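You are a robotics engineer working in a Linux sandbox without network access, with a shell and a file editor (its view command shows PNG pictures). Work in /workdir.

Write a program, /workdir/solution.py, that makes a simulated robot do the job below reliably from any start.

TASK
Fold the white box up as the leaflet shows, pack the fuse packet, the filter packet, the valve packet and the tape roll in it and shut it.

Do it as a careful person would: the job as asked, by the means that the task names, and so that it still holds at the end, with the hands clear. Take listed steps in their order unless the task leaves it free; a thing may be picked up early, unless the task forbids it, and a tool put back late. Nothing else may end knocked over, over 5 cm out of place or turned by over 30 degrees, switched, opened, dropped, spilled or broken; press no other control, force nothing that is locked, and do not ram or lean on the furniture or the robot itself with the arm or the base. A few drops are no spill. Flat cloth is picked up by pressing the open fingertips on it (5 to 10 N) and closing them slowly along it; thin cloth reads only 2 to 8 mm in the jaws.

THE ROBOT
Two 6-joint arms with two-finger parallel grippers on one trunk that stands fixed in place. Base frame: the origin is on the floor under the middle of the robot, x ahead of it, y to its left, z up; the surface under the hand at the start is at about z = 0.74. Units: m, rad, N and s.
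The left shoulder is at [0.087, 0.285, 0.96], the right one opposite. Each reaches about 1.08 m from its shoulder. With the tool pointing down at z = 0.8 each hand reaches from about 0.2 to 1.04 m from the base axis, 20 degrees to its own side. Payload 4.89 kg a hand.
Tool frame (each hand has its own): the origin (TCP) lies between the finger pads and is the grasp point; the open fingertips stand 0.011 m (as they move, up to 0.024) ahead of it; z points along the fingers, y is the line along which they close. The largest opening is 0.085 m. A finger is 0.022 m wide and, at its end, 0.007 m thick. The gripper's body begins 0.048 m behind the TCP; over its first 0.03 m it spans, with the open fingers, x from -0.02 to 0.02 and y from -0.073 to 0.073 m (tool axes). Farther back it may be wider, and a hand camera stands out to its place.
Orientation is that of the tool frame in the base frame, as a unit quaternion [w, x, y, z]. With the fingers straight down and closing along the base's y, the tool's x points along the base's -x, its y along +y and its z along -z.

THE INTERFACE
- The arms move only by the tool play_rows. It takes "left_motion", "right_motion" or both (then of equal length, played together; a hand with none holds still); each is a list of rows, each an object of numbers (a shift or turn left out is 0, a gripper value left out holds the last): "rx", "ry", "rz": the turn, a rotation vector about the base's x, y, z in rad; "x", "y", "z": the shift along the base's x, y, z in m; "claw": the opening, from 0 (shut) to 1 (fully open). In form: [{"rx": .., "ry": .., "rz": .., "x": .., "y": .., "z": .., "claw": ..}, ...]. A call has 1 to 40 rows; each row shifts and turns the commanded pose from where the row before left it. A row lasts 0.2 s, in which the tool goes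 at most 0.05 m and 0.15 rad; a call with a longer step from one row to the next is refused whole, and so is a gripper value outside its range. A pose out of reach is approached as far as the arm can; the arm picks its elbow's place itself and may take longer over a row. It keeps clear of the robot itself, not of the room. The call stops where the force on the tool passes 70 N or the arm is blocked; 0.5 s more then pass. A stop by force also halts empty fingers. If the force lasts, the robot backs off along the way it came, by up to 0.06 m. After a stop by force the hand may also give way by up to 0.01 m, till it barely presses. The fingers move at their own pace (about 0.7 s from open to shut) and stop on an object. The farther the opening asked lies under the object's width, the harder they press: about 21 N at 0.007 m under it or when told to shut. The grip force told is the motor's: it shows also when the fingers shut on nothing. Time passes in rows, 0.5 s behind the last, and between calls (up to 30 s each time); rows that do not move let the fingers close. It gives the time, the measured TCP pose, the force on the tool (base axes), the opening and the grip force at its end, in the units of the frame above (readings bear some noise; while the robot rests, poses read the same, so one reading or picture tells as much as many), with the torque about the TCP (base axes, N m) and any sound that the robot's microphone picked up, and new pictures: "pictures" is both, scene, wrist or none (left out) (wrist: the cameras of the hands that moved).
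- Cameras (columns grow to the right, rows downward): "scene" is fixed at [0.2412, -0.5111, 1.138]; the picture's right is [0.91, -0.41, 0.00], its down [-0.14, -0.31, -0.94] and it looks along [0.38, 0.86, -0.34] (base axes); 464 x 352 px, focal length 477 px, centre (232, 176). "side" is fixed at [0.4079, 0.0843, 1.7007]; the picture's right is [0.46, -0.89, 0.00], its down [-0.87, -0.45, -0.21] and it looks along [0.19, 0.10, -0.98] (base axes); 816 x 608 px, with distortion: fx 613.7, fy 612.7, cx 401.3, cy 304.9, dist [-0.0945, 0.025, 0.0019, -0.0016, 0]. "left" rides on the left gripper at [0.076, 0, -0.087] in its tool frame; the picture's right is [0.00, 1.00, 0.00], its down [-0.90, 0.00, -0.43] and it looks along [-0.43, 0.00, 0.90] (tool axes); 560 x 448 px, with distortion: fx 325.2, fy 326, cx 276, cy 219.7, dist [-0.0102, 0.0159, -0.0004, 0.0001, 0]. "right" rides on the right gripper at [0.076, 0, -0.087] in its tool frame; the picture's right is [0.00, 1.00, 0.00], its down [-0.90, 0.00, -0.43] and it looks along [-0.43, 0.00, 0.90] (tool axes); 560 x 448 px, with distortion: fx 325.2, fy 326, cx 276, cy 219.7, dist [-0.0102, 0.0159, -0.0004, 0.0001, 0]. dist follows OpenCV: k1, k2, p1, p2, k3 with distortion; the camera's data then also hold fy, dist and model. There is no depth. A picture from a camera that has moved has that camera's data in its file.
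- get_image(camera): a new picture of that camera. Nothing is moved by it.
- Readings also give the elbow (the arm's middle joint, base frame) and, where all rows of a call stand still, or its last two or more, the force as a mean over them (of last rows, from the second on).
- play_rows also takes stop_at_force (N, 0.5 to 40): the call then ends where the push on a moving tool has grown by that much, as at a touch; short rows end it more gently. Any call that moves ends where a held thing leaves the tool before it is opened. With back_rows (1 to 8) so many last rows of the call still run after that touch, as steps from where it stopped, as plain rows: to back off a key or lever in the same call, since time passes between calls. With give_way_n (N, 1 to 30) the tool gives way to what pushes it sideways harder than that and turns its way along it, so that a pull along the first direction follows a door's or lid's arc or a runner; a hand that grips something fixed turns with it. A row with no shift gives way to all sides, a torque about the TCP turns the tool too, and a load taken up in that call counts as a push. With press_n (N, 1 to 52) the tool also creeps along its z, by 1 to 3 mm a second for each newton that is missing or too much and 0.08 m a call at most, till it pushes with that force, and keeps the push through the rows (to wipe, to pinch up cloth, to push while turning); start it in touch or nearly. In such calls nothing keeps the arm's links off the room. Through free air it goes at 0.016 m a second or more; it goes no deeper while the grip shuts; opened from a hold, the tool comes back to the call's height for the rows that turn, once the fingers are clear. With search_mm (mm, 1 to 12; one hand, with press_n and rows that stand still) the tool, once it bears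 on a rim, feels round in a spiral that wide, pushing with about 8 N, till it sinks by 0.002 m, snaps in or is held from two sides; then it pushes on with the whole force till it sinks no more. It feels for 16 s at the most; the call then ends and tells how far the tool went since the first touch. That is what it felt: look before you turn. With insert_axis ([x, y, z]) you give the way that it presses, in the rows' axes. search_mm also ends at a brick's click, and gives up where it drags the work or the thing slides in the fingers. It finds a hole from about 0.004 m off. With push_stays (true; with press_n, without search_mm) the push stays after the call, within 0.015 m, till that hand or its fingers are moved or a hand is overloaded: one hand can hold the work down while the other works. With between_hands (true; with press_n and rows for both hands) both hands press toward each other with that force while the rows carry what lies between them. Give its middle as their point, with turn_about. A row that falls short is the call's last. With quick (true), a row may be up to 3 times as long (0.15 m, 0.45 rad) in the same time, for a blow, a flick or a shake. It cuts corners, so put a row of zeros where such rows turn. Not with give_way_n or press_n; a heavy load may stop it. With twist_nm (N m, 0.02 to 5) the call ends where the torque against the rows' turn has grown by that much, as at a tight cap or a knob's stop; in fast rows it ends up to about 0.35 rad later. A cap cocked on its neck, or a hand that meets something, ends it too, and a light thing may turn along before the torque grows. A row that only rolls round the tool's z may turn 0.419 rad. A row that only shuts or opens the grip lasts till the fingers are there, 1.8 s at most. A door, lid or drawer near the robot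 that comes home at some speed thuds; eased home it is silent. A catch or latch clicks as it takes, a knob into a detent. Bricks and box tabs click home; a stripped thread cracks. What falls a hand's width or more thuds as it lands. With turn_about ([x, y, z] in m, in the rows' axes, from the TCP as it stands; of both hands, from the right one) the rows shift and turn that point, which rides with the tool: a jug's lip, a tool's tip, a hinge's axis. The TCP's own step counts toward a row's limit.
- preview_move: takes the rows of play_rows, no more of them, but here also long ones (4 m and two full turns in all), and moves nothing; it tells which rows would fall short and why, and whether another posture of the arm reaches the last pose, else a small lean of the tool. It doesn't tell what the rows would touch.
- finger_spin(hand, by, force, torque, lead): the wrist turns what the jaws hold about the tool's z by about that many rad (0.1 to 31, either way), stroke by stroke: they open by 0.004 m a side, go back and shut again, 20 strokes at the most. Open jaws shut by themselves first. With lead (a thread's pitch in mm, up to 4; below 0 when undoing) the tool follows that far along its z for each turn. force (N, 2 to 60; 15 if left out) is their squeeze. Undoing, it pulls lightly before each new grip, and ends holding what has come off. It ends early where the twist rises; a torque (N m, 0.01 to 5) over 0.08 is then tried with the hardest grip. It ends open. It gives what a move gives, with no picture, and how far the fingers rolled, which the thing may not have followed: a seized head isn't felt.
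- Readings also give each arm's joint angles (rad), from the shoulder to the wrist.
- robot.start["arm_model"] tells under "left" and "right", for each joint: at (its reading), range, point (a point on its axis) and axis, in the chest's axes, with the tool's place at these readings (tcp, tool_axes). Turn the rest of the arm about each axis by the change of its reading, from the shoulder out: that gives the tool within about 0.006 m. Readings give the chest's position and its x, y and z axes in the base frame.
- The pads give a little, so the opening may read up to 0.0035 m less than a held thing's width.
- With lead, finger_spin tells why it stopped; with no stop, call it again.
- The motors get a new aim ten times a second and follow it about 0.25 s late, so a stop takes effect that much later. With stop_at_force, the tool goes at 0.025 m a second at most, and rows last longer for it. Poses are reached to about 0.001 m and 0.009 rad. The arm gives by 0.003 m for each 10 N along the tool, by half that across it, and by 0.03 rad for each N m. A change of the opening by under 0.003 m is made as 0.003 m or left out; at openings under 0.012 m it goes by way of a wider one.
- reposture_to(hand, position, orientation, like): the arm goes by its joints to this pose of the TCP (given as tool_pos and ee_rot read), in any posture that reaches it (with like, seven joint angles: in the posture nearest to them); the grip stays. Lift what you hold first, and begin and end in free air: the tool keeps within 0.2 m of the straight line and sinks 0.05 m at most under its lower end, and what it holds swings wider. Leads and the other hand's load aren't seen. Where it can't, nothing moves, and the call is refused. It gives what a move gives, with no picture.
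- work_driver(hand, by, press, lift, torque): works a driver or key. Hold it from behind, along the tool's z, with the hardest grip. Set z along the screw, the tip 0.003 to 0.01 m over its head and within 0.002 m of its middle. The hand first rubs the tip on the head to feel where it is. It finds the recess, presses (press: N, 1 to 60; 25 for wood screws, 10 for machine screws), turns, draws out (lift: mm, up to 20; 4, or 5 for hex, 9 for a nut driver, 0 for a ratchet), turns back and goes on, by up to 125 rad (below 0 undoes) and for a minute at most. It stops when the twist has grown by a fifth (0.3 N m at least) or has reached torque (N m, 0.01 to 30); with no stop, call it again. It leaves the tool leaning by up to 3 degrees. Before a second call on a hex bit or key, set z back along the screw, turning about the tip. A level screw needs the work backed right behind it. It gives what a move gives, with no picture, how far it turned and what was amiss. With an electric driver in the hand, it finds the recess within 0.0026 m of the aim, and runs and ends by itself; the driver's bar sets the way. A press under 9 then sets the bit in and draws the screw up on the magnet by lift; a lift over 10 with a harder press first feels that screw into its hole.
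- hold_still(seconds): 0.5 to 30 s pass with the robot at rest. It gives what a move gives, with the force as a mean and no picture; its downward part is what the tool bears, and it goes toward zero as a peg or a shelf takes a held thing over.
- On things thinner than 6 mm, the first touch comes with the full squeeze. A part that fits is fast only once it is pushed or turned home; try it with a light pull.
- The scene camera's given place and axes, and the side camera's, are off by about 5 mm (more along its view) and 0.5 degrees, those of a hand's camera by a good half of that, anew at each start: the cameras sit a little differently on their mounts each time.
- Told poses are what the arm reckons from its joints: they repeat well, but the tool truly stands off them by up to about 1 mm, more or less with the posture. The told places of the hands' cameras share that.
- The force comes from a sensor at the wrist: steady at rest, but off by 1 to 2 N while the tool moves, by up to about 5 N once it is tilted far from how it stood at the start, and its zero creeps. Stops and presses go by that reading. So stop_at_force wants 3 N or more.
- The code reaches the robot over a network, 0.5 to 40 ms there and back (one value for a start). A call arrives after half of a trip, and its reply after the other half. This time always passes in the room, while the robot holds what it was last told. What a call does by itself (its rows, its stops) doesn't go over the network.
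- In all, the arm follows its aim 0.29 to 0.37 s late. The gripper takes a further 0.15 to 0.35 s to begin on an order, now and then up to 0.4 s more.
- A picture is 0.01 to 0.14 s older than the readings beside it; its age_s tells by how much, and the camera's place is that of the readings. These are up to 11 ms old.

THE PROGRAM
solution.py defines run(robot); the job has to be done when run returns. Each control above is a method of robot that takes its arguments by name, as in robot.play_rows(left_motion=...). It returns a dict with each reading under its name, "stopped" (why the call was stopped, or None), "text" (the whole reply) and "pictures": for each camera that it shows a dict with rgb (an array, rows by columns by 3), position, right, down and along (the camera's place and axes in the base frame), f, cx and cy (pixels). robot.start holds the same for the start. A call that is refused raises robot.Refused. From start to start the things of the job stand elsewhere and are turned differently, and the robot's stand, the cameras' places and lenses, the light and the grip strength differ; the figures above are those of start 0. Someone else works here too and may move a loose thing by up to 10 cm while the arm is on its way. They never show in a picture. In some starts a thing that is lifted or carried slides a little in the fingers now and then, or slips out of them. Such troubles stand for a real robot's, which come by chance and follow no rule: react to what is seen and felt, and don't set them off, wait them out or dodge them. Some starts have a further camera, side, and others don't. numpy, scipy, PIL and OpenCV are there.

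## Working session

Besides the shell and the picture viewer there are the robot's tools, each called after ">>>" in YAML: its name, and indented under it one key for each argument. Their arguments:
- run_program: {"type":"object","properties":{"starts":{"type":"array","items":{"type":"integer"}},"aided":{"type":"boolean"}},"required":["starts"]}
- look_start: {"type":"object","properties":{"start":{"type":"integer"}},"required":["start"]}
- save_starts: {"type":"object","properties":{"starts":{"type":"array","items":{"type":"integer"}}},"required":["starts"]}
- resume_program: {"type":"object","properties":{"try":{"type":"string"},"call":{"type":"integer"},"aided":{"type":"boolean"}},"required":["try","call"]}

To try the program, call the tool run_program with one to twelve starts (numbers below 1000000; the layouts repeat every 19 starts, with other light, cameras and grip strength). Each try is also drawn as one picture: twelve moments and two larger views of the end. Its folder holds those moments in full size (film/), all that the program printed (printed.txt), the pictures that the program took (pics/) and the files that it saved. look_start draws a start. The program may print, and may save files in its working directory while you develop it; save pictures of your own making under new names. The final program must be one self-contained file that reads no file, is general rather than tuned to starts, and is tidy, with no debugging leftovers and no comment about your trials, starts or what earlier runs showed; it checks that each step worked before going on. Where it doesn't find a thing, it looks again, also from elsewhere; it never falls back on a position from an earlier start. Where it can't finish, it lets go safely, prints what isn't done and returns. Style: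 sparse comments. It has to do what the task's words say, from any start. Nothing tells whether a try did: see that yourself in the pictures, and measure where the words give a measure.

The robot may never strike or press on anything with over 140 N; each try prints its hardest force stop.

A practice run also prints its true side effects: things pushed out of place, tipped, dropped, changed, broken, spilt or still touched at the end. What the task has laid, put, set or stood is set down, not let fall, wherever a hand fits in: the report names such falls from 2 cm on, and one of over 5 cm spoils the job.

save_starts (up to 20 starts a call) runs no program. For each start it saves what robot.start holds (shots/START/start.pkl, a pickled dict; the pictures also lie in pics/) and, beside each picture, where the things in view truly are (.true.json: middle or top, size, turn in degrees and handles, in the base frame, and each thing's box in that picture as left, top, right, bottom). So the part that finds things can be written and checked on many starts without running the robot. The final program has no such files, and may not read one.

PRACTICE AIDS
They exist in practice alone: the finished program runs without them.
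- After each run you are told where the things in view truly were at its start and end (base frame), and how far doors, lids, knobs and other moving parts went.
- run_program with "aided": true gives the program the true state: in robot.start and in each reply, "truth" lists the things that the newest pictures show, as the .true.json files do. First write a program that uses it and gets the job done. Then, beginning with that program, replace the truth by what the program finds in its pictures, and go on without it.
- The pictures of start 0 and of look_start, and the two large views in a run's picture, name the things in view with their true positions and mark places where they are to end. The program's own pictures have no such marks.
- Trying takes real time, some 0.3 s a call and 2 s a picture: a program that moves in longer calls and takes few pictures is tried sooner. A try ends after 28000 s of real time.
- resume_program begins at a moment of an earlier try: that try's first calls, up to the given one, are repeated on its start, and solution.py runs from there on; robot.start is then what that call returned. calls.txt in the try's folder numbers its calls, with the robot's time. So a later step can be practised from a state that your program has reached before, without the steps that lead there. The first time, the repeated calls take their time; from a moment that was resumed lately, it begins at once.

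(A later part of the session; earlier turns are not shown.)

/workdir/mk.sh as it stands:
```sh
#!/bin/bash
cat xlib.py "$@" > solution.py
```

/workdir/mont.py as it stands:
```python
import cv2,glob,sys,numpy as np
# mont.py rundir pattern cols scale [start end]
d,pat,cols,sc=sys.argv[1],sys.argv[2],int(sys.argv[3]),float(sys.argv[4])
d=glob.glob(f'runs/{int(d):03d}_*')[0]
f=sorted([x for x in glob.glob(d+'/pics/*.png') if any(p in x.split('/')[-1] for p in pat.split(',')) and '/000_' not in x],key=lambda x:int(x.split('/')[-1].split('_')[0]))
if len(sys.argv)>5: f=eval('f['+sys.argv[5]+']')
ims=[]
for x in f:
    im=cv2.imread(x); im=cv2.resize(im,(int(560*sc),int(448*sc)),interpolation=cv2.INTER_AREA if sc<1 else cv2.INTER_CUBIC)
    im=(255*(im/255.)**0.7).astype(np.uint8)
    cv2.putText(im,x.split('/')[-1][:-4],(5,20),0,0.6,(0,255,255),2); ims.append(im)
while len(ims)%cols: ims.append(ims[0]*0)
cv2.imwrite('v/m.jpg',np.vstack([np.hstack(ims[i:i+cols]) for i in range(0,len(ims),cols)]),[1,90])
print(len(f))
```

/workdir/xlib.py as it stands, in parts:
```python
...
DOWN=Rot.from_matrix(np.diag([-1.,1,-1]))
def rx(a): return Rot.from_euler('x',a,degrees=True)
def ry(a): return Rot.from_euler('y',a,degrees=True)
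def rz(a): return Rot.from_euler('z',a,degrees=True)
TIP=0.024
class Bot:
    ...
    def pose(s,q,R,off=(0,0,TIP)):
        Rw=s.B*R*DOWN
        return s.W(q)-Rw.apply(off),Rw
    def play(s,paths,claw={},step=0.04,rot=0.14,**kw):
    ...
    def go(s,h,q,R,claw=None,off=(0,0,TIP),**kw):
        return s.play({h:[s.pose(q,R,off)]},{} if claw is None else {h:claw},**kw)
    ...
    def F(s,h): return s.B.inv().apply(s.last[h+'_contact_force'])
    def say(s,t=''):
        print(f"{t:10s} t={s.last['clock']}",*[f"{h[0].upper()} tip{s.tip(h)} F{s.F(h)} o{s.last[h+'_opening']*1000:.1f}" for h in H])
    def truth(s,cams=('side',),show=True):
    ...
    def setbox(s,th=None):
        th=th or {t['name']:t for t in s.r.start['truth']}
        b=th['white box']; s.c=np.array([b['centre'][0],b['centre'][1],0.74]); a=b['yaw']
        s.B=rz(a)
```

>>> run_program:
  starts: [0]
  aided: true

```text
start 0: the program ran to its end; ended at 63 s after 36 calls; force stops 0; side effects: spares box is still touched; picture: runs/007_start0/film.png
truly, at the start (base frame, m): white box middle [0.522, 0.152, 0.741], turned 6.0 degrees; fuse packet middle [0.692, 0.445, 0.748], turned 167.0 degrees; white box inside top [0.522, 0.154, 0.743], turned 6.0 degrees; filter packet middle [0.735, 0.221, 0.749], turned -12.0 degrees; valve packet middle [0.734, 0.082, 0.749], turned -7.0 degrees; tape roll middle [0.668, -0.051, 0.748], turned -104.0 degrees; white box inner wall middle [0.538, -0.007, 0.741], turned to 0.0 degrees (shut 90.0, open 0.0); white box wall top middle [0.535, 0.02, 0.741], turned to -0.0 degrees (shut 90.0, open 0.0); white box lid middle [0.502, 0.357, 0.741], turned to 0.0 degrees (shut 90.0, open 0.0); white box front wall middle [0.532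, 0.047, 0.741], turned to -0.0 degrees (shut 90.0, open 0.0); white box lid flap middle [0.493, 0.453, 0.741], turned to 0.0 degrees (shut 90.0, open 0.0); white box right lid wing middle [0.607, 0.371, 0.741], turned to 0.0 degrees (shut 90.0, open 0.0); white box back wall middle [0.512, 0.257, 0.741], turned to -0.0 degrees (shut 90.0, open 0.0); white box left lid wing middle [0.397, 0.35, 0.741], turned to 0.0 degrees (shut 90.0, open 0.0); white box right front ear middle [0.647, 0.056, 0.741], turned to -0.0 degrees (shut 90.0, open 0.0); white box left front ear middle [0.417, 0.034, 0.741], turned to -0.0 degrees (shut 90.0, open 0.0)
truly, at the end (base frame, m): white box middle [0.526, 0.152, 0.741], turned 5.0 degrees; fuse packet middle [0.692, 0.445, 0.748], turned 167.0 degrees; white box inside top [0.526, 0.154, 0.743], turned 5.0 degrees; filter packet middle [0.735, 0.221, 0.749], turned -12.0 degrees; valve packet middle [0.734, 0.082, 0.749], turned -7.0 degrees; tape roll middle [0.668, -0.051, 0.748], turned -104.0 degrees; white box right side middle [0.641, 0.163, 0.742], turned to 0.1 degrees (shut 90.0, open 0.0); white box left side middle [0.411, 0.141, 0.742], turned to 0.1 degrees (shut 90.0, open 0.0); white box front wall middle [0.536, 0.047, 0.742], turned to 0.0 degrees (shut 90.0, open 0.0); white box back wall middle [0.516, 0.257, 0.741], turned to 0.1 degrees (shut 90.0, open 0.0); white box right back ear middle [0.631, 0.268, 0.742], turned to 0.1 degrees (shut 90.0, open 0.0); white box right front ear middle [0.651, 0.056, 0.742], turned to 0.0 degrees (shut 90.0, open 0.0); white box wall top middle [0.539, 0.019, 0.742], turned to -0.0 degrees (shut 90.0, open 0.0); white box left front ear middle [0.421, 0.034, 0.742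], turned to -0.0 degrees (shut 90.0, open 0.0); white box left back ear middle [0.401, 0.246, 0.742], turned to 0.1 degrees (shut 90.0, open 0.0); white box inner wall middle [0.541, -0.007, 0.742], turned to -0.0 degrees (shut 90.0, open 0.0)
truly, parts that move: white box inner wall turns from 90 (shut) to 0 (open) degrees: 0 at the start, 0 to 0 on the way, -0 at the end; white box wall top turns from 90 (shut) to 0 (open) degrees: -0 at the start, -0 to -0 on the way, -0 at the end; white box lid turns from 90 (shut) to 0 (open) degrees: 0 at the start, 0 to 0 on the way, 0 at the end; white box front wall turns from 90 (shut) to 0 (open) degrees: -0 at the start, -0 to -0 on the way, 0 at the end; white box lid flap turns from 90 (shut) to 0 (open) degrees: 0 at the start, 0 to 0 on the way, 0 at the end; white box right lid wing turns from 90 (shut) to 0 (open) degrees: 0 at the start, 0 to 0 on the way, 0 at the end; white box back wall turns from 90 (shut) to 0 (open) degrees: -0 at the start, -0 to 0.1 on the way, 0.1 at the end; white box left lid wing turns from 90 (shut) to 0 (open) degrees: 0 at the start, 0 to 0 on the way, 0 at the end
  0.3  3.8] F[-0.8  3.  37.2] o0.0 R tip[-146.6   -1.     0.8] F[-15.9  -0.4   2.9] o0.0
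a6         t=13.6 L tip[34.1  0.3  3.8] F[ 0.1  2.7 36.6] o0.0 R tip[-145.8   -1.1    4.3] F[-13.8   0.4  -0.9] o0.0
   box (array([ 4. , -0.4,  1. ]), 5.0, 0) {'left side': 4.4}
a12        t=14.9 L tip[34.2  0.2  3.8] F[ 0.   2.9 36.7] o0.0 R tip[-145.2   -1.1    9.8] F[-11.1  -1.5  -1.8] o0.0
   box (array([ 4. , -0.4,  1. ]), 5.0, 0) {'left side': 10.6}
a20        t=16.3 L tip[34.3  0.2  3.8] F[-0.1  2.5 37. ] o0.0 R tip[-140.    -1.3   17.3] F[-0.5  0.9  0.4] o0.0
   box (array([ 4. , -0.4,  1. ]), 5.0, 0) {}
a30        t=17.8 L tip[34.3  0.2  3.8] F[-0.2  2.8 37.1] o0.0 R tip[-138.1   -1.3   25. ] F[-0.6  0.1  0.2] o0.0
   box (array([ 4. , -0.4,  1. ]), 5.0, 0) {}
a45        t=19.2 L tip[34.3  0.2  3.8] F[-0.3  2.4 37. ] o0.0 R tip[-133.    -1.4   28.8] F[-0.5  0.6  0. ] o0.0
   box (array([ 4. , -0.4,  1. ]), 5.0, 0) {}
a60        t=21.1 L tip[34.3  0.2  3.8] F[-0.1  2.5 37.1] o0.0 R tip[-124.6   -1.3   29.2] F[-0.   0.8 -0.1] o0.0
   box (array([ 4. , -0.4,  1. ]), 5.0, 0) {}
           t=22.3 L tip[34.3  0.2  3.8] F[-0.3  2.5 37.2] o0.0 R tip[-117.1   -1.4   26.6] F[-0.4  0.5 -0.3] o0.0
   box (array([ 4. , -0.4,  1. ]), 5.0, 0) {}
   >> right hand out of reach, approached as far as the arm can: row 3 (row 3: the arm would meet the other arm; short by 0.004 m and 0.0 rad)
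           t=23.6 L tip[34.3  0.2  3.8] F[-0.5  2.3 37.4] o0.0 R tip[-111.    -0.8   26.5] F[-0.2  0.3  0.4] o0.0
   box (array([ 4. , -0.4,  1. ]), 5.0, 0) {}
   box (array([ 4. , -0.4,  1. ]), 5.0, 0) {}
   box (array([ 4. , -0.4,  1. ]), 5.0, 0) {}
           t=38.2 L tip[34.3  0.1  3.8] F[-0.6  2.2 37.6] o0.0 R tip[-111.4   -1.3   26.6] F[-0.8  0.3  0.5] o0.0
   box (array([ 4. , -0.4,  1. ]), 5.0, 0) {}
   >> right hand out of reach, approached as far as the arm can: row 1 (row 1: the arm would meet the other arm; short by 0.008 m and 0.0 rad)
           t=39.1 L tip[34.3  0.1  3.8] F[-0.5  2.4 37.2] o0.0 R tip[-111.5   -1.1   26.8] F[-0.6  0.1  0.4] o0.0
   box (array([ 4. , -0.4,  1. ]), 5.0, 0) {}
   >> right hand out of reach, approached as far as the arm can: row 1 (row 1: the arm would meet the other arm; short by 0.01 m and 0.0 rad)
           t=39.9 L tip[34.3  0.1  3.8] F[-0.4  2.4 37.3] o0.0 R tip[-111.5   -1.1   26.8] F[-0.6  0.2  0.1] o0.0
   box (array([ 4. , -0.4,  1. ]), 5.0, 0) {}
   box (array([ 4. , -0.4,  1. ]), 5.0, 0) {}
   box (array([ 4. , -0.4,  1. ]), 5.0, 0) {}
```

```bash
cd /workdir; cat > e1.py <<'E'
def run(robot):
    b=Bot(robot); b.setbox()
    RL=rz(90)*rx(-20); RL=ry(20)*rz(-90)
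    b.play({'left':[b.pose((60,0,100),RL)],'right':[b.pose((-160,0,100),ry(-8))]},{'left':0,'right':0})
    b.go('left',(60,0,12),RL); b.go('left',(60,0,-10),RL,step=0.004); b.say()
    RR=ry(-8)
    o=(-0.011,0,TIP)
    b.go('right',(-145,0,8),RR,off=o);b.go('right',(-145,0,1),RR,step=0.003,off=o)
    b.go('right',(-122,0,0.5),RR,step=0.003,off=o); b.say('in')
    for a,r in ((6,19),(12,20),(16,20),(20,20),(25,19),(30,16),(45,10),(60,6)):
        b.go('right',(-91.5-48.5*np.cos(np.radians(a))+r,0,48*np.sin(np.radians(min(a,35)))),RR,step=0.002,off=o); b.say(f'a{a}')
        b.truth(('left',))
    RR=ry(-20)
    for u in (-104,-90):
        b.go('right',(u,0,28),RR,step=0.004,off=o); b.say()
        b.truth(('left',))
    b.go('right',(-150,0,25),RR,step=0.01,off=o)
    b.truth(('left',))
    b.last=robot.hold_still(seconds=10)
    b.truth(('left',))
    for u in (-90,-75,-62):
        b.go('right',(u,0,28),RR,step=0.01,off=o); b.say()
        b.truth(('left',))
    b.go('right',(-150,0,25),RR,step=0.01,off=o)
    b.truth(('left',))
    b.last=robot.hold_still(seconds=20)
    b.truth(('left',))
E
./mk.sh e1.py
```

```text
(no output)
```

>>> run_program:
  starts: [0]
  aided: true

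```text
start 0: the program ran to its end; ended at 63 s after 40 calls; force stops 0; side effects: spares box is still touched; picture: runs/008_start0/film.png
truly, at the start (base frame, m): white box middle [0.522, 0.152, 0.741], turned 6.0 degrees; fuse packet middle [0.692, 0.445, 0.748], turned 167.0 degrees; white box inside top [0.522, 0.154, 0.743], turned 6.0 degrees; filter packet middle [0.735, 0.221, 0.749], turned -12.0 degrees; valve packet middle [0.734, 0.082, 0.749], turned -7.0 degrees; tape roll middle [0.668, -0.051, 0.748], turned -104.0 degrees; white box inner wall middle [0.538, -0.007, 0.741], turned to 0.0 degrees (shut 90.0, open 0.0); white box wall top middle [0.535, 0.02, 0.741], turned to -0.0 degrees (shut 90.0, open 0.0); white box lid middle [0.502, 0.357, 0.741], turned to 0.0 degrees (shut 90.0, open 0.0); white box front wall middle [0.532, 0.047, 0.741], turned to -0.0 degrees (shut 90.0, open 0.0); white box lid flap middle [0.493, 0.453, 0.741], turned to 0.0 degrees (shut 90.0, open 0.0); white box right lid wing middle [0.607, 0.371, 0.741], turned to 0.0 degrees (shut 90.0, open 0.0); white box back wall middle [0.512, 0.257, 0.741], turned to -0.0 degrees (shut 90.0, open 0.0); white box left lid wing middle [0.397, 0.35, 0.741], turned to 0.0 degrees (shut 90.0, open 0.0); white box right front ear middle [0.647, 0.056, 0.741], turned to -0.0 degrees (shut 90.0, open 0.0); white box left front ear middle [0.417, 0.034, 0.741], turned to -0.0 degrees (shut 90.0, open 0.0)
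truly, at the end (base frame, m): white box middle [0.523, 0.152, 0.741], turned 6.0 degrees; fuse packet middle [0.692, 0.445, 0.748], turned 167.0 degrees; white box inside top [0.523, 0.153, 0.743], turned 6.0 degrees; filter packet middle [0.735, 0.221, 0.749], turned -12.0 degrees; valve packet middle [0.734, 0.082, 0.749], turned -7.0 degrees; tape roll middle [0.668, -0.051, 0.748], turned -104.0 degrees; white box right side middle [0.638, 0.163, 0.741], turned to 0.1 degrees (shut 90.0, open 0.0); white box left side middle [0.408, 0.14, 0.742], turned to 0.0 degrees (shut 90.0, open 0.0); white box right front ear middle [0.649, 0.056, 0.742], turned to 0.0 degrees (shut 90.0, open 0.0); white box right back ear middle [0.628, 0.268, 0.742], turned to 0.1 degrees (shut 90.0, open 0.0); white box left front ear middle [0.419, 0.033, 0.742], turned to 0.1 degrees (shut 90.0, open 0.0); white box left back ear middle [0.398, 0.245, 0.742], turned to 0.2 degrees (shut 90.0, open 0.0); white box front wall middle [0.534, 0.047, 0.742], turned to 0.0 degrees (shut 90.0, open 0.0); white box back wall middle [0.513, 0.257, 0.741], turned to 0.1 degrees (shut 90.0, open 0.0); white box wall top middle [0.536, 0.019, 0.742], turned to -0.0 degrees (shut 90.0, open 0.0); white box inner wall middle [0.539, -0.008, 0.742], turned to -0.0 degrees (shut 90.0, open 0.0)
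truly, parts that move: white box inner wall turns from 90 (shut) to 0 (open) degrees: 0 at the start, 0 to 0 on the way, -0 at the end; white box wall top turns from 90 (shut) to 0 (open) degrees: -0 at the start, -0 to -0 on the way, -0 at the end; white box lid turns from 90 (shut) to 0 (open) degrees: 0 at the start, 0 to 0 on the way, 0 at the end; white box front wall turns from 90 (shut) to 0 (open) degrees: -0 at the start, -0 to -0 on the way, 0 at the end; white box lid flap turns from 90 (shut) to 0 (open) degrees: 0 at the start, 0 to 0 on the way, 0 at the end; white box right lid wing turns from 90 (shut) to 0 (open) degrees: 0 at the start, 0 to 0 on the way, 0 at the end; white box back wall turns from 90 (shut) to 0 (open) degrees: -0 at the start, -0 to 0.1 on the way, 0.1 at the end; white box left lid wing turns from 90 (shut) to 0 (open) degrees: 0 at the start, 0 to 0 on the way, 0 at the end
           t=6.0 L tip[60.3 -0.7  2.7] F[-8.7  3.7 34.2] o0.0 R tip[-161.    -1.3  100.2] F[-0.4  0.2  0.1] o0.0
in         t=10.7 L tip[60.5 -0.7  2.7] F[-7.5  3.3 33.7] o0.0 R tip[-136.     0.     2.7] F[-8.4  0.5 11.4] o0.0
a6         t=12.1 L tip[60.6 -0.7  2.7] F[-7.9  3.2 34.3] o0.0 R tip[-131.8   -0.9    3.7] F[-1.4 -0.6  0.5] o0.0
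   box (array([0., 0., 1.]), 6.0, 0) {}
a12        t=13.3 L tip[60.6 -0.7  2.7] F[-7.8  3.1 34.2] o0.0 R tip[-129.8   -0.6    8.8] F[-0.3  0.2 -0.6] o0.0
   box (array([0., 0., 1.]), 6.0, 0) {}
a16        t=14.4 L tip[60.7 -0.7  2.7] F[-7.8  3.  34. ] o0.0 R tip[-128.9   -0.6   11.8] F[-0.3 -0.1 -0.5] o0.0
   box (array([0., 0., 1.]), 6.0, 0) {}
a20        t=15.4 L tip[60.7 -0.7  2.7] F[-7.8  2.8 34.2] o0.0 R tip[-127.9   -1.1   15.1] F[ 0.1  0.5 -0.5] o0.0
   box (array([0., 0., 1.]), 6.0, 0) {}
a25        t=16.5 L tip[60.7 -0.7  2.7] F[-7.6  3.  34.2] o0.0 R tip[-127.4   -0.7   19. ] F[-0.8 -0.1  0.2] o0.0
   box (array([0., 0., 1.]), 6.0, 0) {}
a30        t=17.6 L tip[60.8 -0.7  2.7] F[-7.4  3.1 33.8] o0.0 R tip[-128.4   -0.9   22.4] F[-0.4 -0.3 -0.6] o0.0
   box (array([0., 0., 1.]), 6.0, 0) {}
a45        t=18.6 L tip[60.8 -0.8  2.7] F[-7.3  3.3 33.9] o0.0 R tip[-127.3   -0.9   26.5] F[-0.8  0.2 -0.1] o0.0
   box (array([0., 0., 1.]), 6.0, 0) {}
a60        t=20.1 L tip[60.8 -0.8  2.7] F[-7.3  2.9 34. ] o0.0 R tip[-121.2   -0.7   26.3] F[-0.8  0.6 -0.8] o0.0
   box (array([ 1. , -0.1,  1. ]), 6.0, 0) {}
           t=22.0 L tip[61.2 -0.7  2.7] F[-7.5  2.9 33.7] o0.0 R tip[-113.9    0.    23.9] F[-1.  0.  0.] o0.0
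   box (array([ 1. , -0.1,  1. ]), 6.0, 0) {}
           t=23.4 L tip[61.2 -0.7  2.7] F[-7.2  2.9 34.1] o0.0 R tip[-99.8  -0.5  24.5] F[-0.9 -0.4 -0.7] o0.0
   box (array([ 1. , -0.1,  1. ]), 6.0, 0) {}
   box (array([ 1. , -0.1,  1. ]), 6.0, 0) {}
   box (array([ 1. , -0.1,  1. ]), 6.0, 0) {}
           t=38.1 L tip[61.5 -0.8  2.7] F[-6.5  2.5 33.9] o0.0 R tip[-100.4   -0.8   24.2] F[-1.1  0.6 -0.3] o0.0
   box (array([ 1. , -0.1,  1. ]), 6.0, 0) {}
           t=39.1 L tip[61.5 -0.8  2.7] F[-6.3  2.5 33.8] o0.0 R tip[-84.7  -0.8  24.5] F[-0.8  0.3 -0.5] o0.0
   box (array([ 1. , -0.1,  1. ]), 6.0, 0) {}
           t=40.2 L tip[61.6 -0.9  2.7] F[-6.4  2.4 34.1] o0.0 R tip[-71.4  -0.1  24.3] F[-1.2  0.   0.5] o0.0
   box (array([ 1. , -0.1,  1. ]), 6.0, 0) {}
   box (array([ 1. , -0.1,  1. ]), 6.0, 0) {}
   box (array([ 1. , -0.1,  1. ]), 6.0, 0) {}
```

```bash
cd /workdir; head -12 runs/008*/printed.txt
```

```text
           t=6.0 L tip[60.3 -0.7  2.7] F[-8.7  3.7 34.2] o0.0 R tip[-161.    -1.3  100.2] F[-0.4  0.2  0.1] o0.0
in         t=10.7 L tip[60.5 -0.7  2.7] F[-7.5  3.3 33.7] o0.0 R tip[-136.     0.     2.7] F[-8.4  0.5 11.4] o0.0
a6         t=12.1 L tip[60.6 -0.7  2.7] F[-7.9  3.2 34.3] o0.0 R tip[-131.8   -0.9    3.7] F[-1.4 -0.6  0.5] o0.0
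   box (array([0., 0., 1.]), 6.0, 0) {}
a12        t=13.3 L tip[60.6 -0.7  2.7] F[-7.8  3.1 34.2] o0.0 R tip[-129.8   -0.6    8.8] F[-0.3  0.2 -0.6] o0.0
   box (array([0., 0., 1.]), 6.0, 0) {}
a16        t=14.4 L tip[60.7 -0.7  2.7] F[-7.8  3.  34. ] o0.0 R tip[-128.9   -0.6   11.8] F[-0.3 -0.1 -0.5] o0.0
   box (array([0., 0., 1.]), 6.0, 0) {}
a20        t=15.4 L tip[60.7 -0.7  2.7] F[-7.8  2.8 34.2] o0.0 R tip[-127.9   -1.1   15.1] F[ 0.1  0.5 -0.5] o0.0
   box (array([0., 0., 1.]), 6.0, 0) {}
a25        t=16.5 L tip[60.7 -0.7  2.7] F[-7.6  3.  34.2] o0.0 R tip[-127.4   -0.7   19. ] F[-0.8 -0.1  0.2] o0.0
   box (array([0., 0., 1.]), 6.0, 0) {}
```

```bash
cd /workdir; cat > e1.py <<'E'
def run(robot):
    b=Bot(robot); b.setbox()
    RL=ry(20)*rz(-90)
    RR=rz(0)
    b.play({'left':[b.pose((60,0,100),RL)],'right':[b.pose((-160,0,100),RR)]},{'left':0,'right':0})
    b.go('left',(60,0,12),RL); b.go('left',(60,0,-10),RL,step=0.004)
    o=(-0.011,0,TIP)
    b.go('right',(-145,0,8),RR,off=o);b.go('right',(-145,0,0),RR,step=0.003,off=o)
    b.go('right',(-122,0,0),RR,step=0.003,off=o); b.say('in')
    for a,r in ((6,19),(12,20),(16,20),(20,20),(25,19),(30,16),(45,10),(60,6)):
        b.go('right',(-91.5-48.5*np.cos(np.radians(a))+r,0,48*np.sin(np.radians(min(a,35)))),RR,step=0.002,off=o); b.say(f'a{a}')
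        th=b.truth(('left',))
        if a>10 and th['white box left side']['now']<2: return
    RR=ry(-20)
    for u in (-104,-90):
        b.go('right',(u,0,28),RR,step=0.004,off=o); b.say()
        b.truth(('left',))
    b.go('right',(-150,0,25),RR,step=0.01,off=o)
    b.truth(('left',))
    b.last=robot.hold_still(seconds=10)
    b.truth(('left',))
    for u in (-90,-75,-62):
        b.go('right',(u,0,28),RR,step=0.01,off=o); b.say()
        b.truth(('left',))
    b.go('right',(-150,0,25),RR,step=0.01,off=o)
    b.truth(('left',))
    b.last=robot.hold_still(seconds=20)
    b.truth(('left',))
E
./mk.sh e1.py
```

```text
(no output)
```

>>> run_program:
  starts: [0]
  aided: true

```text
start 0: the program ran to its end; ended at 62 s after 40 calls; force stops 0; side effects: spares box is still touched; picture: runs/009_start0/film.png
truly, at the start (base frame, m): white box middle [0.522, 0.152, 0.741], turned 6.0 degrees; fuse packet middle [0.692, 0.445, 0.748], turned 167.0 degrees; white box inside top [0.522, 0.154, 0.743], turned 6.0 degrees; filter packet middle [0.735, 0.221, 0.749], turned -12.0 degrees; valve packet middle [0.734, 0.082, 0.749], turned -7.0 degrees; tape roll middle [0.668, -0.051, 0.748], turned -104.0 degrees; white box inner wall middle [0.538, -0.007, 0.741], turned to 0.0 degrees (shut 90.0, open 0.0); white box wall top middle [0.535, 0.02, 0.741], turned to -0.0 degrees (shut 90.0, open 0.0); white box lid middle [0.502, 0.357, 0.741], turned to 0.0 degrees (shut 90.0, open 0.0); white box front wall middle [0.532, 0.047, 0.741], turned to -0.0 degrees (shut 90.0, open 0.0); white box lid flap middle [0.493, 0.453, 0.741], turned to 0.0 degrees (shut 90.0, open 0.0); white box right lid wing middle [0.607, 0.371, 0.741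], turned to 0.0 degrees (shut 90.0, open 0.0); white box back wall middle [0.512, 0.257, 0.741], turned to -0.0 degrees (shut 90.0, open 0.0); white box left lid wing middle [0.397, 0.35, 0.741], turned to 0.0 degrees (shut 90.0, open 0.0); white box right front ear middle [0.647, 0.056, 0.741], turned to -0.0 degrees (shut 90.0, open 0.0); white box left front ear middle [0.417, 0.034, 0.741], turned to -0.0 degrees (shut 90.0, open 0.0)
truly, at the end (base frame, m): white box middle [0.53, 0.153, 0.741], turned 5.0 degrees; fuse packet middle [0.692, 0.445, 0.748], turned 167.0 degrees; white box inside top [0.53, 0.154, 0.743], turned 5.0 degrees; filter packet middle [0.735, 0.221, 0.749], turned -12.0 degrees; valve packet middle [0.734, 0.082, 0.749], turned -7.0 degrees; tape roll middle [0.668, -0.051, 0.748], turned -104.0 degrees; white box right side middle [0.645, 0.163, 0.742], turned to 0.1 degrees (shut 90.0, open 0.0); white box left side middle [0.428, 0.143, 0.763], turned to 63.9 degrees (shut 90.0, open 0.0); white box right back ear middle [0.635, 0.268, 0.742], turned to 0.2 degrees (shut 90.0, open 0.0); white box right front ear middle [0.655, 0.056, 0.742], turned to 0.0 degrees (shut 90.0, open 0.0); white box front wall middle [0.539, 0.047, 0.742], turned to 0.0 degrees (shut 90.0, open 0.0); white box back wall middle [0.52, 0.258, 0.742], turned to 0.2 degrees (shut 90.0, open 0.0); white box left front ear middle [0.438, 0.036, 0.763], turned to 0.0 degrees (shut 90.0, open 0.0); white box left back ear middle [0.419, 0.248, 0.763], turned to 0.1 degrees (shut 90.0, open 0.0); white box wall top middle [0.542, 0.02, 0.742], turned to -0.0 degrees (shut 90.0, open 0.0); white box inner wall middle [0.544, -0.007, 0.742], turned to -0.0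 degrees (shut 90.0, open 0.0)
truly, parts that move: white box inner wall turns from 90 (shut) to 0 (open) degrees: 0 at the start, 0 to 0 on the way, -0 at the end; white box wall top turns from 90 (shut) to 0 (open) degrees: -0 at the start, -0 to -0 on the way, -0 at the end; white box lid turns from 90 (shut) to 0 (open) degrees: 0 at the start, 0 to 0 on the way, 0 at the end; white box front wall turns from 90 (shut) to 0 (open) degrees: -0 at the start, -0 to -0 on the way, 0 at the end; white box lid flap turns from 90 (shut) to 0 (open) degrees: 0 at the start, 0 to 0 on the way, 0 at the end; white box right lid wing turns from 90 (shut) to 0 (open) degrees: 0 at the start, 0 to 0 on the way, 0 at the end; white box back wall turns from 90 (shut) to 0 (open) degrees: -0 at the start, -0 to 0.2 on the way, 0.2 at the end; white box left lid wing turns from 90 (shut) to 0 (open) degrees: 0 at the start, 0 to 0 on the way, 0 at the end
2.9] F[13.4  0.7 26.8] o0.0 R tip[-141.2   -0.1    2.5] F[-25.1   0.2   0.2] o0.0
   box (array([8.1, 0.2, 1. ]), 5.0, 0) {'left side': 2.4}
a12        t=13.1 L tip[69.3 -0.9  2.9] F[14.6  0.6 26.4] o0.0 R tip[-140.5   -0.     8. ] F[-26.8   0.3   0.8] o0.0
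   box (array([9.1, 0.1, 1. ]), 5.0, 0) {'left side': 9.0}
a16        t=14.1 L tip[69.3 -0.9  2.9] F[14.5  0.6 26.5] o0.0 R tip[-139.4   -0.2   11.8] F[-25.9   0.    1. ] o0.0
   box (array([9.1, 0.1, 1. ]), 5.0, 0) {'left side': 13.6}
a20        t=15.2 L tip[69.3 -0.9  2.9] F[14.6  0.5 26.1] o0.0 R tip[-138.3   -0.1   15.6] F[-26.9  -0.3   3.6] o0.0
   box (array([9.1, 0.1, 1. ]), 5.0, 0) {'left side': 18.6}
a25        t=16.2 L tip[69.3 -0.9  2.9] F[14.4  0.6 26.6] o0.0 R tip[-136.6    0.2   20.3] F[-24.   -1.9   5.4] o0.0
   box (array([9.1, 0.1, 1. ]), 5.0, 0) {'left side': 24.4}
a30        t=17.3 L tip[69.3 -0.9  2.9] F[13.9  0.6 26.8] o0.0 R tip[-134.8   -0.1   24. ] F[-16.1   0.3   3.5] o0.0
   box (array([9.1, 0.1, 1. ]), 5.0, 0) {'left side': 29.5}
a45        t=18.4 L tip[69.3 -0.9  2.9] F[13.9  0.8 26.8] o0.0 R tip[-132.3   -0.1   28.3] F[-14.3  -0.1   3.5] o0.0
   box (array([9.1, 0.1, 1. ]), 5.0, 0) {'left side': 35.5}
a60        t=19.8 L tip[69.2 -0.9  2.9] F[14.3  0.9 26.1] o0.0 R tip[-129.2   -0.1   31.7] F[-24.4  -4.3  14.4] o0.0
   box (array([9.1, 0.1, 1. ]), 5.0, 0) {'left side': 41.0}
           t=21.1 L tip[68.9 -0.8  2.9] F[14.   0.8 26.6] o0.0 R tip[-122.1    0.4   33.8] F[-24.5  -5.3  22.2] o0.0
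   box (array([10. , -0.1,  1. ]), 5.0, 0) {'left side': 50.9}
           t=22.5 L tip[68.8 -0.9  2.9] F[13.6  1.2 26.1] o0.0 R tip[-102.     0.3   43.4] F[-14.5  -7.7  39.7] o0.0
   box (array([10. , -0.1,  1. ]), 5.0, 0) {'left side': 78.0}
   box (array([10. , -0.1,  1. ]), 5.0, 0) {'left side': 34.5}
   box (array([9.1, 0.1, 1. ]), 5.0, 0) {'left side': 34.5}
           t=37.1 L tip[67.3 -1.1  2.6] F[ 8.8  1.  28.7] o0.0 R tip[-102.1    0.2   24.7] F[-6.3  0.7  0.8] o0.0
   box (array([9.1, 0.1, 1. ]), 5.0, 0) {'left side': 74.3}
           t=38.2 L tip[67.3 -1.1  2.6] F[ 8.8  0.8 29. ] o0.0 R tip[-87.7  -0.2  24.2] F[-7.1  0.2 -0.2] o0.0
   box (array([9.1, 0.1, 1. ]), 5.0, 0) {'left side': 104.0}
           t=39.3 L tip[67.2 -1.1  2.6] F[ 8.8  0.6 29.1] o0.0 R tip[-73.5   0.3  24.7] F[-5.2 -0.1  0.3] o0.0
   box (array([9.1, 0.1, 1. ]), 5.0, 0) {'left side': 128.2}
   box (array([9.1, 0.1, 1. ]), 5.0, 0) {'left side': 63.9}
   box (array([8.1, 0.2, 1. ]), 5.0, 0) {'left side': 63.9}
```

```bash
cd /workdir
cat >> xlib.py <<'E'
def cs(a): return np.cos(np.radians(a)),np.sin(np.radians(a))
Z=np.array([0,0,1.])
class Fold:
    """hinge point h, outward direction d (flat), length L; finger side face pushes"""
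    def __init__(s,h,d,L,yaw):
        s.h=np.array([h[0],h[1],1.5]); s.d=np.array([d[0],d[1],0.]); s.L=L; s.R0=rz(yaw)
    def pt(s,th,r,t=-1.5):
        c,n=cs(th); return s.h+s.d*(r*c-t*n)+Z*(r*n+t*c)
    def R(s,tilt): return Rot.from_rotvec(np.cross(Z,s.d)*np.radians(tilt))*s.R0
    def tipfrom(s,corner,tilt,w=11):
        c,n=cs(tilt); return corner+w*(s.d*c-Z*n)
    def edge(s,th,push,dz=0):
        return s.tipfrom(s.pt(th,s.L)-s.d*push+Z*dz,0),s.R(0)
    def face(s,th,r,tilt,w=11):
        c,n=cs(tilt)
        if th<90-tilt: corner=s.pt(th,s.L)-(s.L-r)*(s.d*n+Z*c)
        else: corner=s.pt(th,r,-1.5-max(0,2*w*cs(th-(180-tilt))[1]))
        return s.tipfrom(corner,tilt,w),s.R(tilt)
def both(b,folds,f,args,**kw):
    return b.play({h:[b.pose(*getattr(F,f)(*a)) for a in args] for h,F in folds.items()},**kw)
E
cat > e1.py <<'E'
def run(robot):
    b=Bot(robot); b.setbox()
    fs={'right':Fold((-91.5,0),(-1,0),48.5,0),'left':Fold((91.5,0),(1,0),48.5,0)}
    both(b,fs,'edge',[(0,-8,100)],claw={'left':0,'right':0})
    both(b,fs,'edge',[(0,-8,8)]); both(b,fs,'edge',[(0,-8,0)],step=0.003); b.say('down')
    both(b,fs,'edge',[(0,13,0)],step=0.003); b.say('in')
    for a in ([(6,13),(12,13)],[(20,12),(30,8)],[(45,5),(55,4),(65,3)]):
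        both(b,fs,'edge',a,step=0.003); b.say(str(a[-1])); b.truth(('side',))
    both(b,fs,'edge',[(55,3),(45,2),(35,2),(27,1),(27,-8)],step=0.004); b.truth(('side',))
    b.play({h:[b.pose(F.face(27,35,25)[0]+F.d*10,F.R(25))] for h,F in fs.items()})
    for a in ([(27,35),(40,35),(55,34),(65,34)],[(80,34),(95,34),(110,34),(125,35)],[(140,38),(155,45)],[(165,48)],[(172,48)],[(178,48)]):
        both(b,fs,'face',[(t,r,25) for t,r in a],step=0.004); b.say(str(a[-1])); b.truth(('side',))
    both(b,fs,'face',[(t,r,25) for t,r in [(155,45),(130,38),(105,36),(80,36),(65,36)]],step=0.008); b.truth(('side',))
E
./mk.sh e1.py
```

```text
(no output)
```

>>> run_program:
  starts: [0]
  aided: true

```text
start 0: the program ran to its end; ended at 32 s after 27 calls; force stops 0; side effects: none; picture: runs/010_start0/film.png
truly, at the start (base frame, m): white box middle [0.522, 0.152, 0.741], turned 6.0 degrees; fuse packet middle [0.692, 0.445, 0.748], turned 167.0 degrees; white box inside top [0.522, 0.154, 0.743], turned 6.0 degrees; filter packet middle [0.735, 0.221, 0.749], turned -12.0 degrees; valve packet middle [0.734, 0.082, 0.749], turned -7.0 degrees; tape roll middle [0.668, -0.051, 0.748], turned -104.0 degrees; white box inner wall middle [0.538, -0.007, 0.741], turned to 0.0 degrees (shut 90.0, open 0.0); white box wall top middle [0.535, 0.02, 0.741], turned to -0.0 degrees (shut 90.0, open 0.0); white box lid middle [0.502, 0.357, 0.741], turned to 0.0 degrees (shut 90.0, open 0.0); white box front wall middle [0.532, 0.047, 0.741], turned to -0.0 degrees (shut 90.0, open 0.0); white box lid flap middle [0.493, 0.453, 0.741], turned to 0.0 degrees (shut 90.0, open 0.0); white box right lid wing middle [0.607, 0.371, 0.741], turned to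 0.0 degrees (shut 90.0, open 0.0); white box back wall middle [0.512, 0.257, 0.741], turned to -0.0 degrees (shut 90.0, open 0.0); white box left lid wing middle [0.397, 0.35, 0.741], turned to 0.0 degrees (shut 90.0, open 0.0); white box right front ear middle [0.647, 0.056, 0.741], turned to -0.0 degrees (shut 90.0, open 0.0); white box left front ear middle [0.417, 0.034, 0.741], turned to -0.0 degrees (shut 90.0, open 0.0)
truly, at the end (base frame, m): white box middle [0.513, 0.156, 0.742], turned 6.0 degrees; fuse packet middle [0.692, 0.445, 0.748], turned 167.0 degrees; white box inside top [0.513, 0.158, 0.743], turned 6.0 degrees; filter packet middle [0.735, 0.221, 0.749], turned -12.0 degrees; valve packet middle [0.734, 0.082, 0.749], turned -7.0 degrees; tape roll middle [0.668, -0.051, 0.748], turned -104.0 degrees; white box left side middle [0.421, 0.146, 0.766], turned to 88.9 degrees (shut 90.0, open 0.0); white box right side middle [0.607, 0.166, 0.765], turned to 81.9 degrees (shut 90.0, open 0.0); white box left front ear middle [0.418, 0.042, 0.765], turned to -31.1 degrees (shut 90.0, open 0.0); white box right front ear middle [0.624, 0.061, 0.765], turned to -9.4 degrees (shut 90.0, open 0.0); white box left back ear middle [0.396, 0.245, 0.765], turned to -31.3 degrees (shut 90.0, open 0.0); white box right back ear middle [0.6, 0.271, 0.765], turned to -9.6 degrees (shut 90.0, open 0.0); white box front wall middle [0.524, 0.051, 0.742], turned to 0.3 degrees (shut 90.0, open 0.0); white box back wall middle [0.501, 0.261, 0.742], turned to -0.0 degrees (shut 90.0, open 0.0); white box wall top middle [0.527, 0.024, 0.742], turned to -0.1 degrees (shut 90.0, open 0.0); white box inner wall middle [0.53, -0.003, 0.742], turned to -0.0 degrees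 (shut 90.0, open 0.0)
truly, parts that move: white box inner wall turns from 90 (shut) to 0 (open) degrees: 0 at the start, 0 to 0 on the way, -0 at the end; white box wall top turns from 90 (shut) to 0 (open) degrees: -0 at the start, -0.1 to -0 on the way, -0.1 at the end; white box lid turns from 90 (shut) to 0 (open) degrees: 0 at the start, 0 to 0 on the way, 0 at the end; white box front wall turns from 90 (shut) to 0 (open) degrees: -0 at the start, -0 to 0.3 on the way, 0.3 at the end; white box lid flap turns from 90 (shut) to 0 (open) degrees: 0 at the start, 0 to 0 on the way, 0 at the end; white box right lid wing turns from 90 (shut) to 0 (open) degrees: 0 at the start, 0 to 0 on the way, 0 at the end; white box back wall turns from 90 (shut) to 0 (open) degrees: -0 at the start, -0 to 1.3 on the way, -0 at the end; white box left lid wing turns from 90 (shut) to 0 (open) degrees: 0 at the start, 0 to 0 on the way, 0 at the end
5.7] F[29.3 -0.8  2.8] o0.0 R tip[-149.2   -0.4    7.2] F[-29.9   0.3   0.8] o0.0
   box (array([0.1, 1. , 1. ]), 6.0, 0) {'left side': 8.7, 'right side': 19.1}
(30, 8)    t=10.5 L tip[143.1  -0.1  28.2] F[16.   0.9  4.4] o0.0 R tip[-142.9   -0.1   24.7] F[-16.3   0.4   4.1] o0.0
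   box (array([1.1, 0.9, 1. ]), 6.0, 0) {'left side': 30.4, 'right side': 35.5}
(65, 3)    t=13.1 L tip[120.7  -0.1  44.8] F[ 0.3  0.2 -0.2] o0.0 R tip[-121.5    0.9   44.8] F[-0.  -0.1  0. ] o0.0
   box (array([-2.9,  1.3,  2. ]), 5.0, 0) {'right side': 18.4, 'left side': 16.1}
   box (array([-2.9,  1.3,  2. ]), 5.0, 0) {'left side': 16.1, 'right side': 18.4}
(65, 34)   t=21.4 L tip[117.8  -0.5  27.1] F[5.6 1.5 0.1] o0.0 R tip[-118.9   -0.8   26.5] F[-6.7  0.3 -0.7] o0.0
   box (array([11.3,  1.8, 16. ]), 6.0, 5) {'right side': 59.9, 'left side': 51.8, 'back wall': 0.6}
(125, 35)  t=24.4 L tip[89.6  0.2 28.7] F[20.9  0.4 -0.9] o0.0 R tip[-88.5   0.7  27.9] F[-19.4   0.4   5. ] o0.0
   box (array([-16.7,   3.8,  13. ]), 6.0, 7) {'right side': 59.4, 'left side': 141.4, 'left front ear': -7.0, 'left back ear': -7.5, 'back wall': 1.3}
(155, 45)  t=26.5 L tip[65.4  0.1 21.1] F[14.5  0.8  6.3] o0.0 R tip[-67.3   1.2  24.5] F[-21.7   0.1  16.3] o0.0
   box (array([-9.5,  5. ,  1. ]), 6.0, 0) {'right side': 139.7, 'left side': 148.0, 'right front ear': -4.9, 'left front ear': -23.1, 'left back ear': -23.2, 'right back ear': -4.8}
(165, 48)  t=27.6 L tip[62.9 -0.1 20.4] F[18.1  1.4  9. ] o0.0 R tip[-64.8   1.3  22.5] F[-29.   -3.   18.8] o0.0
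   box (array([-9.5,  5. ,  1. ]), 6.0, 0) {'right side': 143.1, 'left side': 151.4, 'left front ear': -32.7, 'right front ear': -11.8, 'left back ear': -32.9, 'right back ear': -11.9}
(172, 48)  t=28.4 L tip[61.7 -0.2 19.2] F[17.3  1.3 14.8] o0.0 R tip[-63.5   1.4  20.4] F[-28.9  -0.7  21. ] o0.0
   box (array([-9.5,  5. ,  1. ]), 6.0, 0) {'right side': 145.9, 'left side': 154.2, 'left front ear': -43.9, 'right front ear': -18.5, 'left back ear': -44.3, 'right back ear': -18.7}
(178, 48)  t=29.3 L tip[60.5 -0.2 17.7] F[17.7  1.6 18. ] o0.0 R tip[-62.1   1.3  18.1] F[-27.3  -1.2  22.3] o0.0
   box (array([-9.5,  5. ,  1. ]), 6.0, 0) {'right side': 148.1, 'left side': 158.1, 'left front ear': -58.5, 'left back ear': -58.9, 'right front ear': -24.7, 'right back ear': -24.9}
   box (array([-8.5,  4.9,  2. ]), 6.0, 0) {'left side': 88.9, 'right side': 81.9, 'left front ear': -31.1, 'right front ear': -9.4, 'left back ear': -31.3, 'right back ear': -9.6}
```

```bash
cd /workdir
cat >> xlib.py <<'E'
def lean(d,a): return Rot.from_rotvec(np.cross(Z,np.array([d[0],d[1],0.]))*np.radians(a))
def clear(b,hs=H,z=130):
    b.play({h:[(b.p[h]+[0,0,max(0,0.74+z/1000+TIP-b.p[h][2])],b.R[h])] for h in hs})
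def hold_pose(q,d,tilt,yaw,z):
    R=lean(d,tilt)*rz(yaw)
    low=min((R*DOWN).apply([[x,y,0] for x in(-11,11) for y in(-7.5,7.5)])[:,2])
    return np.array([q[0],q[1],z-low]),R
def hold(b,h,q,d,tilt,yaw,depth=12):
    b.go(h,*hold_pose(q,d,tilt,yaw,8)); b.go(h,*hold_pose(q,d,tilt,yaw,3-depth),step=0.004)
def rad(F,th,push): return F.tipfrom(F.pt(th,F.L-push),0),F.R(0)
def lift(b,h,F,push=20,top=65,show=True):
    b.go(h,*F.edge(0,-8,8)); b.go(h,*F.edge(0,-8,-1),step=0.003)
    b.go(h,*F.edge(0,push,-1),step=0.004); b.say('in')
    def at(th,p):
        p_,R=F.edge(th,p); q,_=rad(F,th,p); w=np.clip((th-10)/30,0,1)
        return b.pose(p_*(1-w)+q*w,R)
    b.play({h:[at(t,p) for t,p in [(6,push),(12,push),(20,push),(30,push*.8),(40,push*.6),(50,push*.5),(top,push*.45)]]},step=0.004); b.say('top'); b.truth()
    b.play({h:[at(t,p) for t,p in [(50,push*.45),(35,push*.4),(24,push*.3),(24,-10)]]},step=0.006); b.truth()
def over(b,h,F,top,tilt=25,r=35,th0=24,back=55):
    b.play({h:[b.pose(F.face(th0,r,tilt)[0]+F.d*10,F.R(tilt))]})
    b.play({h:[b.pose(*F.face(t,r+max(0,t-125)*.3,tilt)) for t in np.linspace(th0,top,10)]},step=0.006); b.say('over'); b.truth()
    b.play({h:[b.pose(*F.face(t,r+max(0,t-125)*.3,tilt)) for t in np.linspace(top,back,5)]},step=0.012); b.truth()
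E
cat > e1.py <<'E'
def run(robot):
    b=Bot(robot); b.setbox()
    N=Fold((-91.5,0),(-1,0),48.5,0); F=Fold((91.5,0),(1,0),48.5,0)
    b.play({'left':[b.pose(*hold_pose((20,0),(1,0),25,-90,100))],'right':[b.pose(*N.edge(0,-8,100))]},{'left':0,'right':0})
    hold(b,'left',(20,0),(1,0),25,-90)
    lift(b,'right',N)
    b.setbox(b.th)
    over(b,'right',N,135)
    over(b,'right',N,135,th0=55)
    over(b,'right',N,135,th0=55)
    b.play({'right':[b.pose(*N.face(t,35+max(0,t-125)*.3,25)) for t in np.linspace(55,135,6)]},step=0.01); b.last=robot.hold_still(seconds=25); b.say('held'); b.truth()
    b.play({'right':[b.pose(*N.face(t,35+max(0,t-125)*.3,25)) for t in np.linspace(135,50,6)]},step=0.01); b.truth()
    clear(b)
    b.play({'right':[b.pose(*hold_pose((-20,0),(-1,0),25,90,120))],'left':[b.pose(*F.edge(0,-8,120))]})
    hold(b,'right',(-20,0),(-1,0),25,90)
    lift(b,'left',F)
    b.setbox(b.th)
    over(b,'left',F,148)
    clear(b)
E
./mk.sh e1.py
```

```text
(no output)
```

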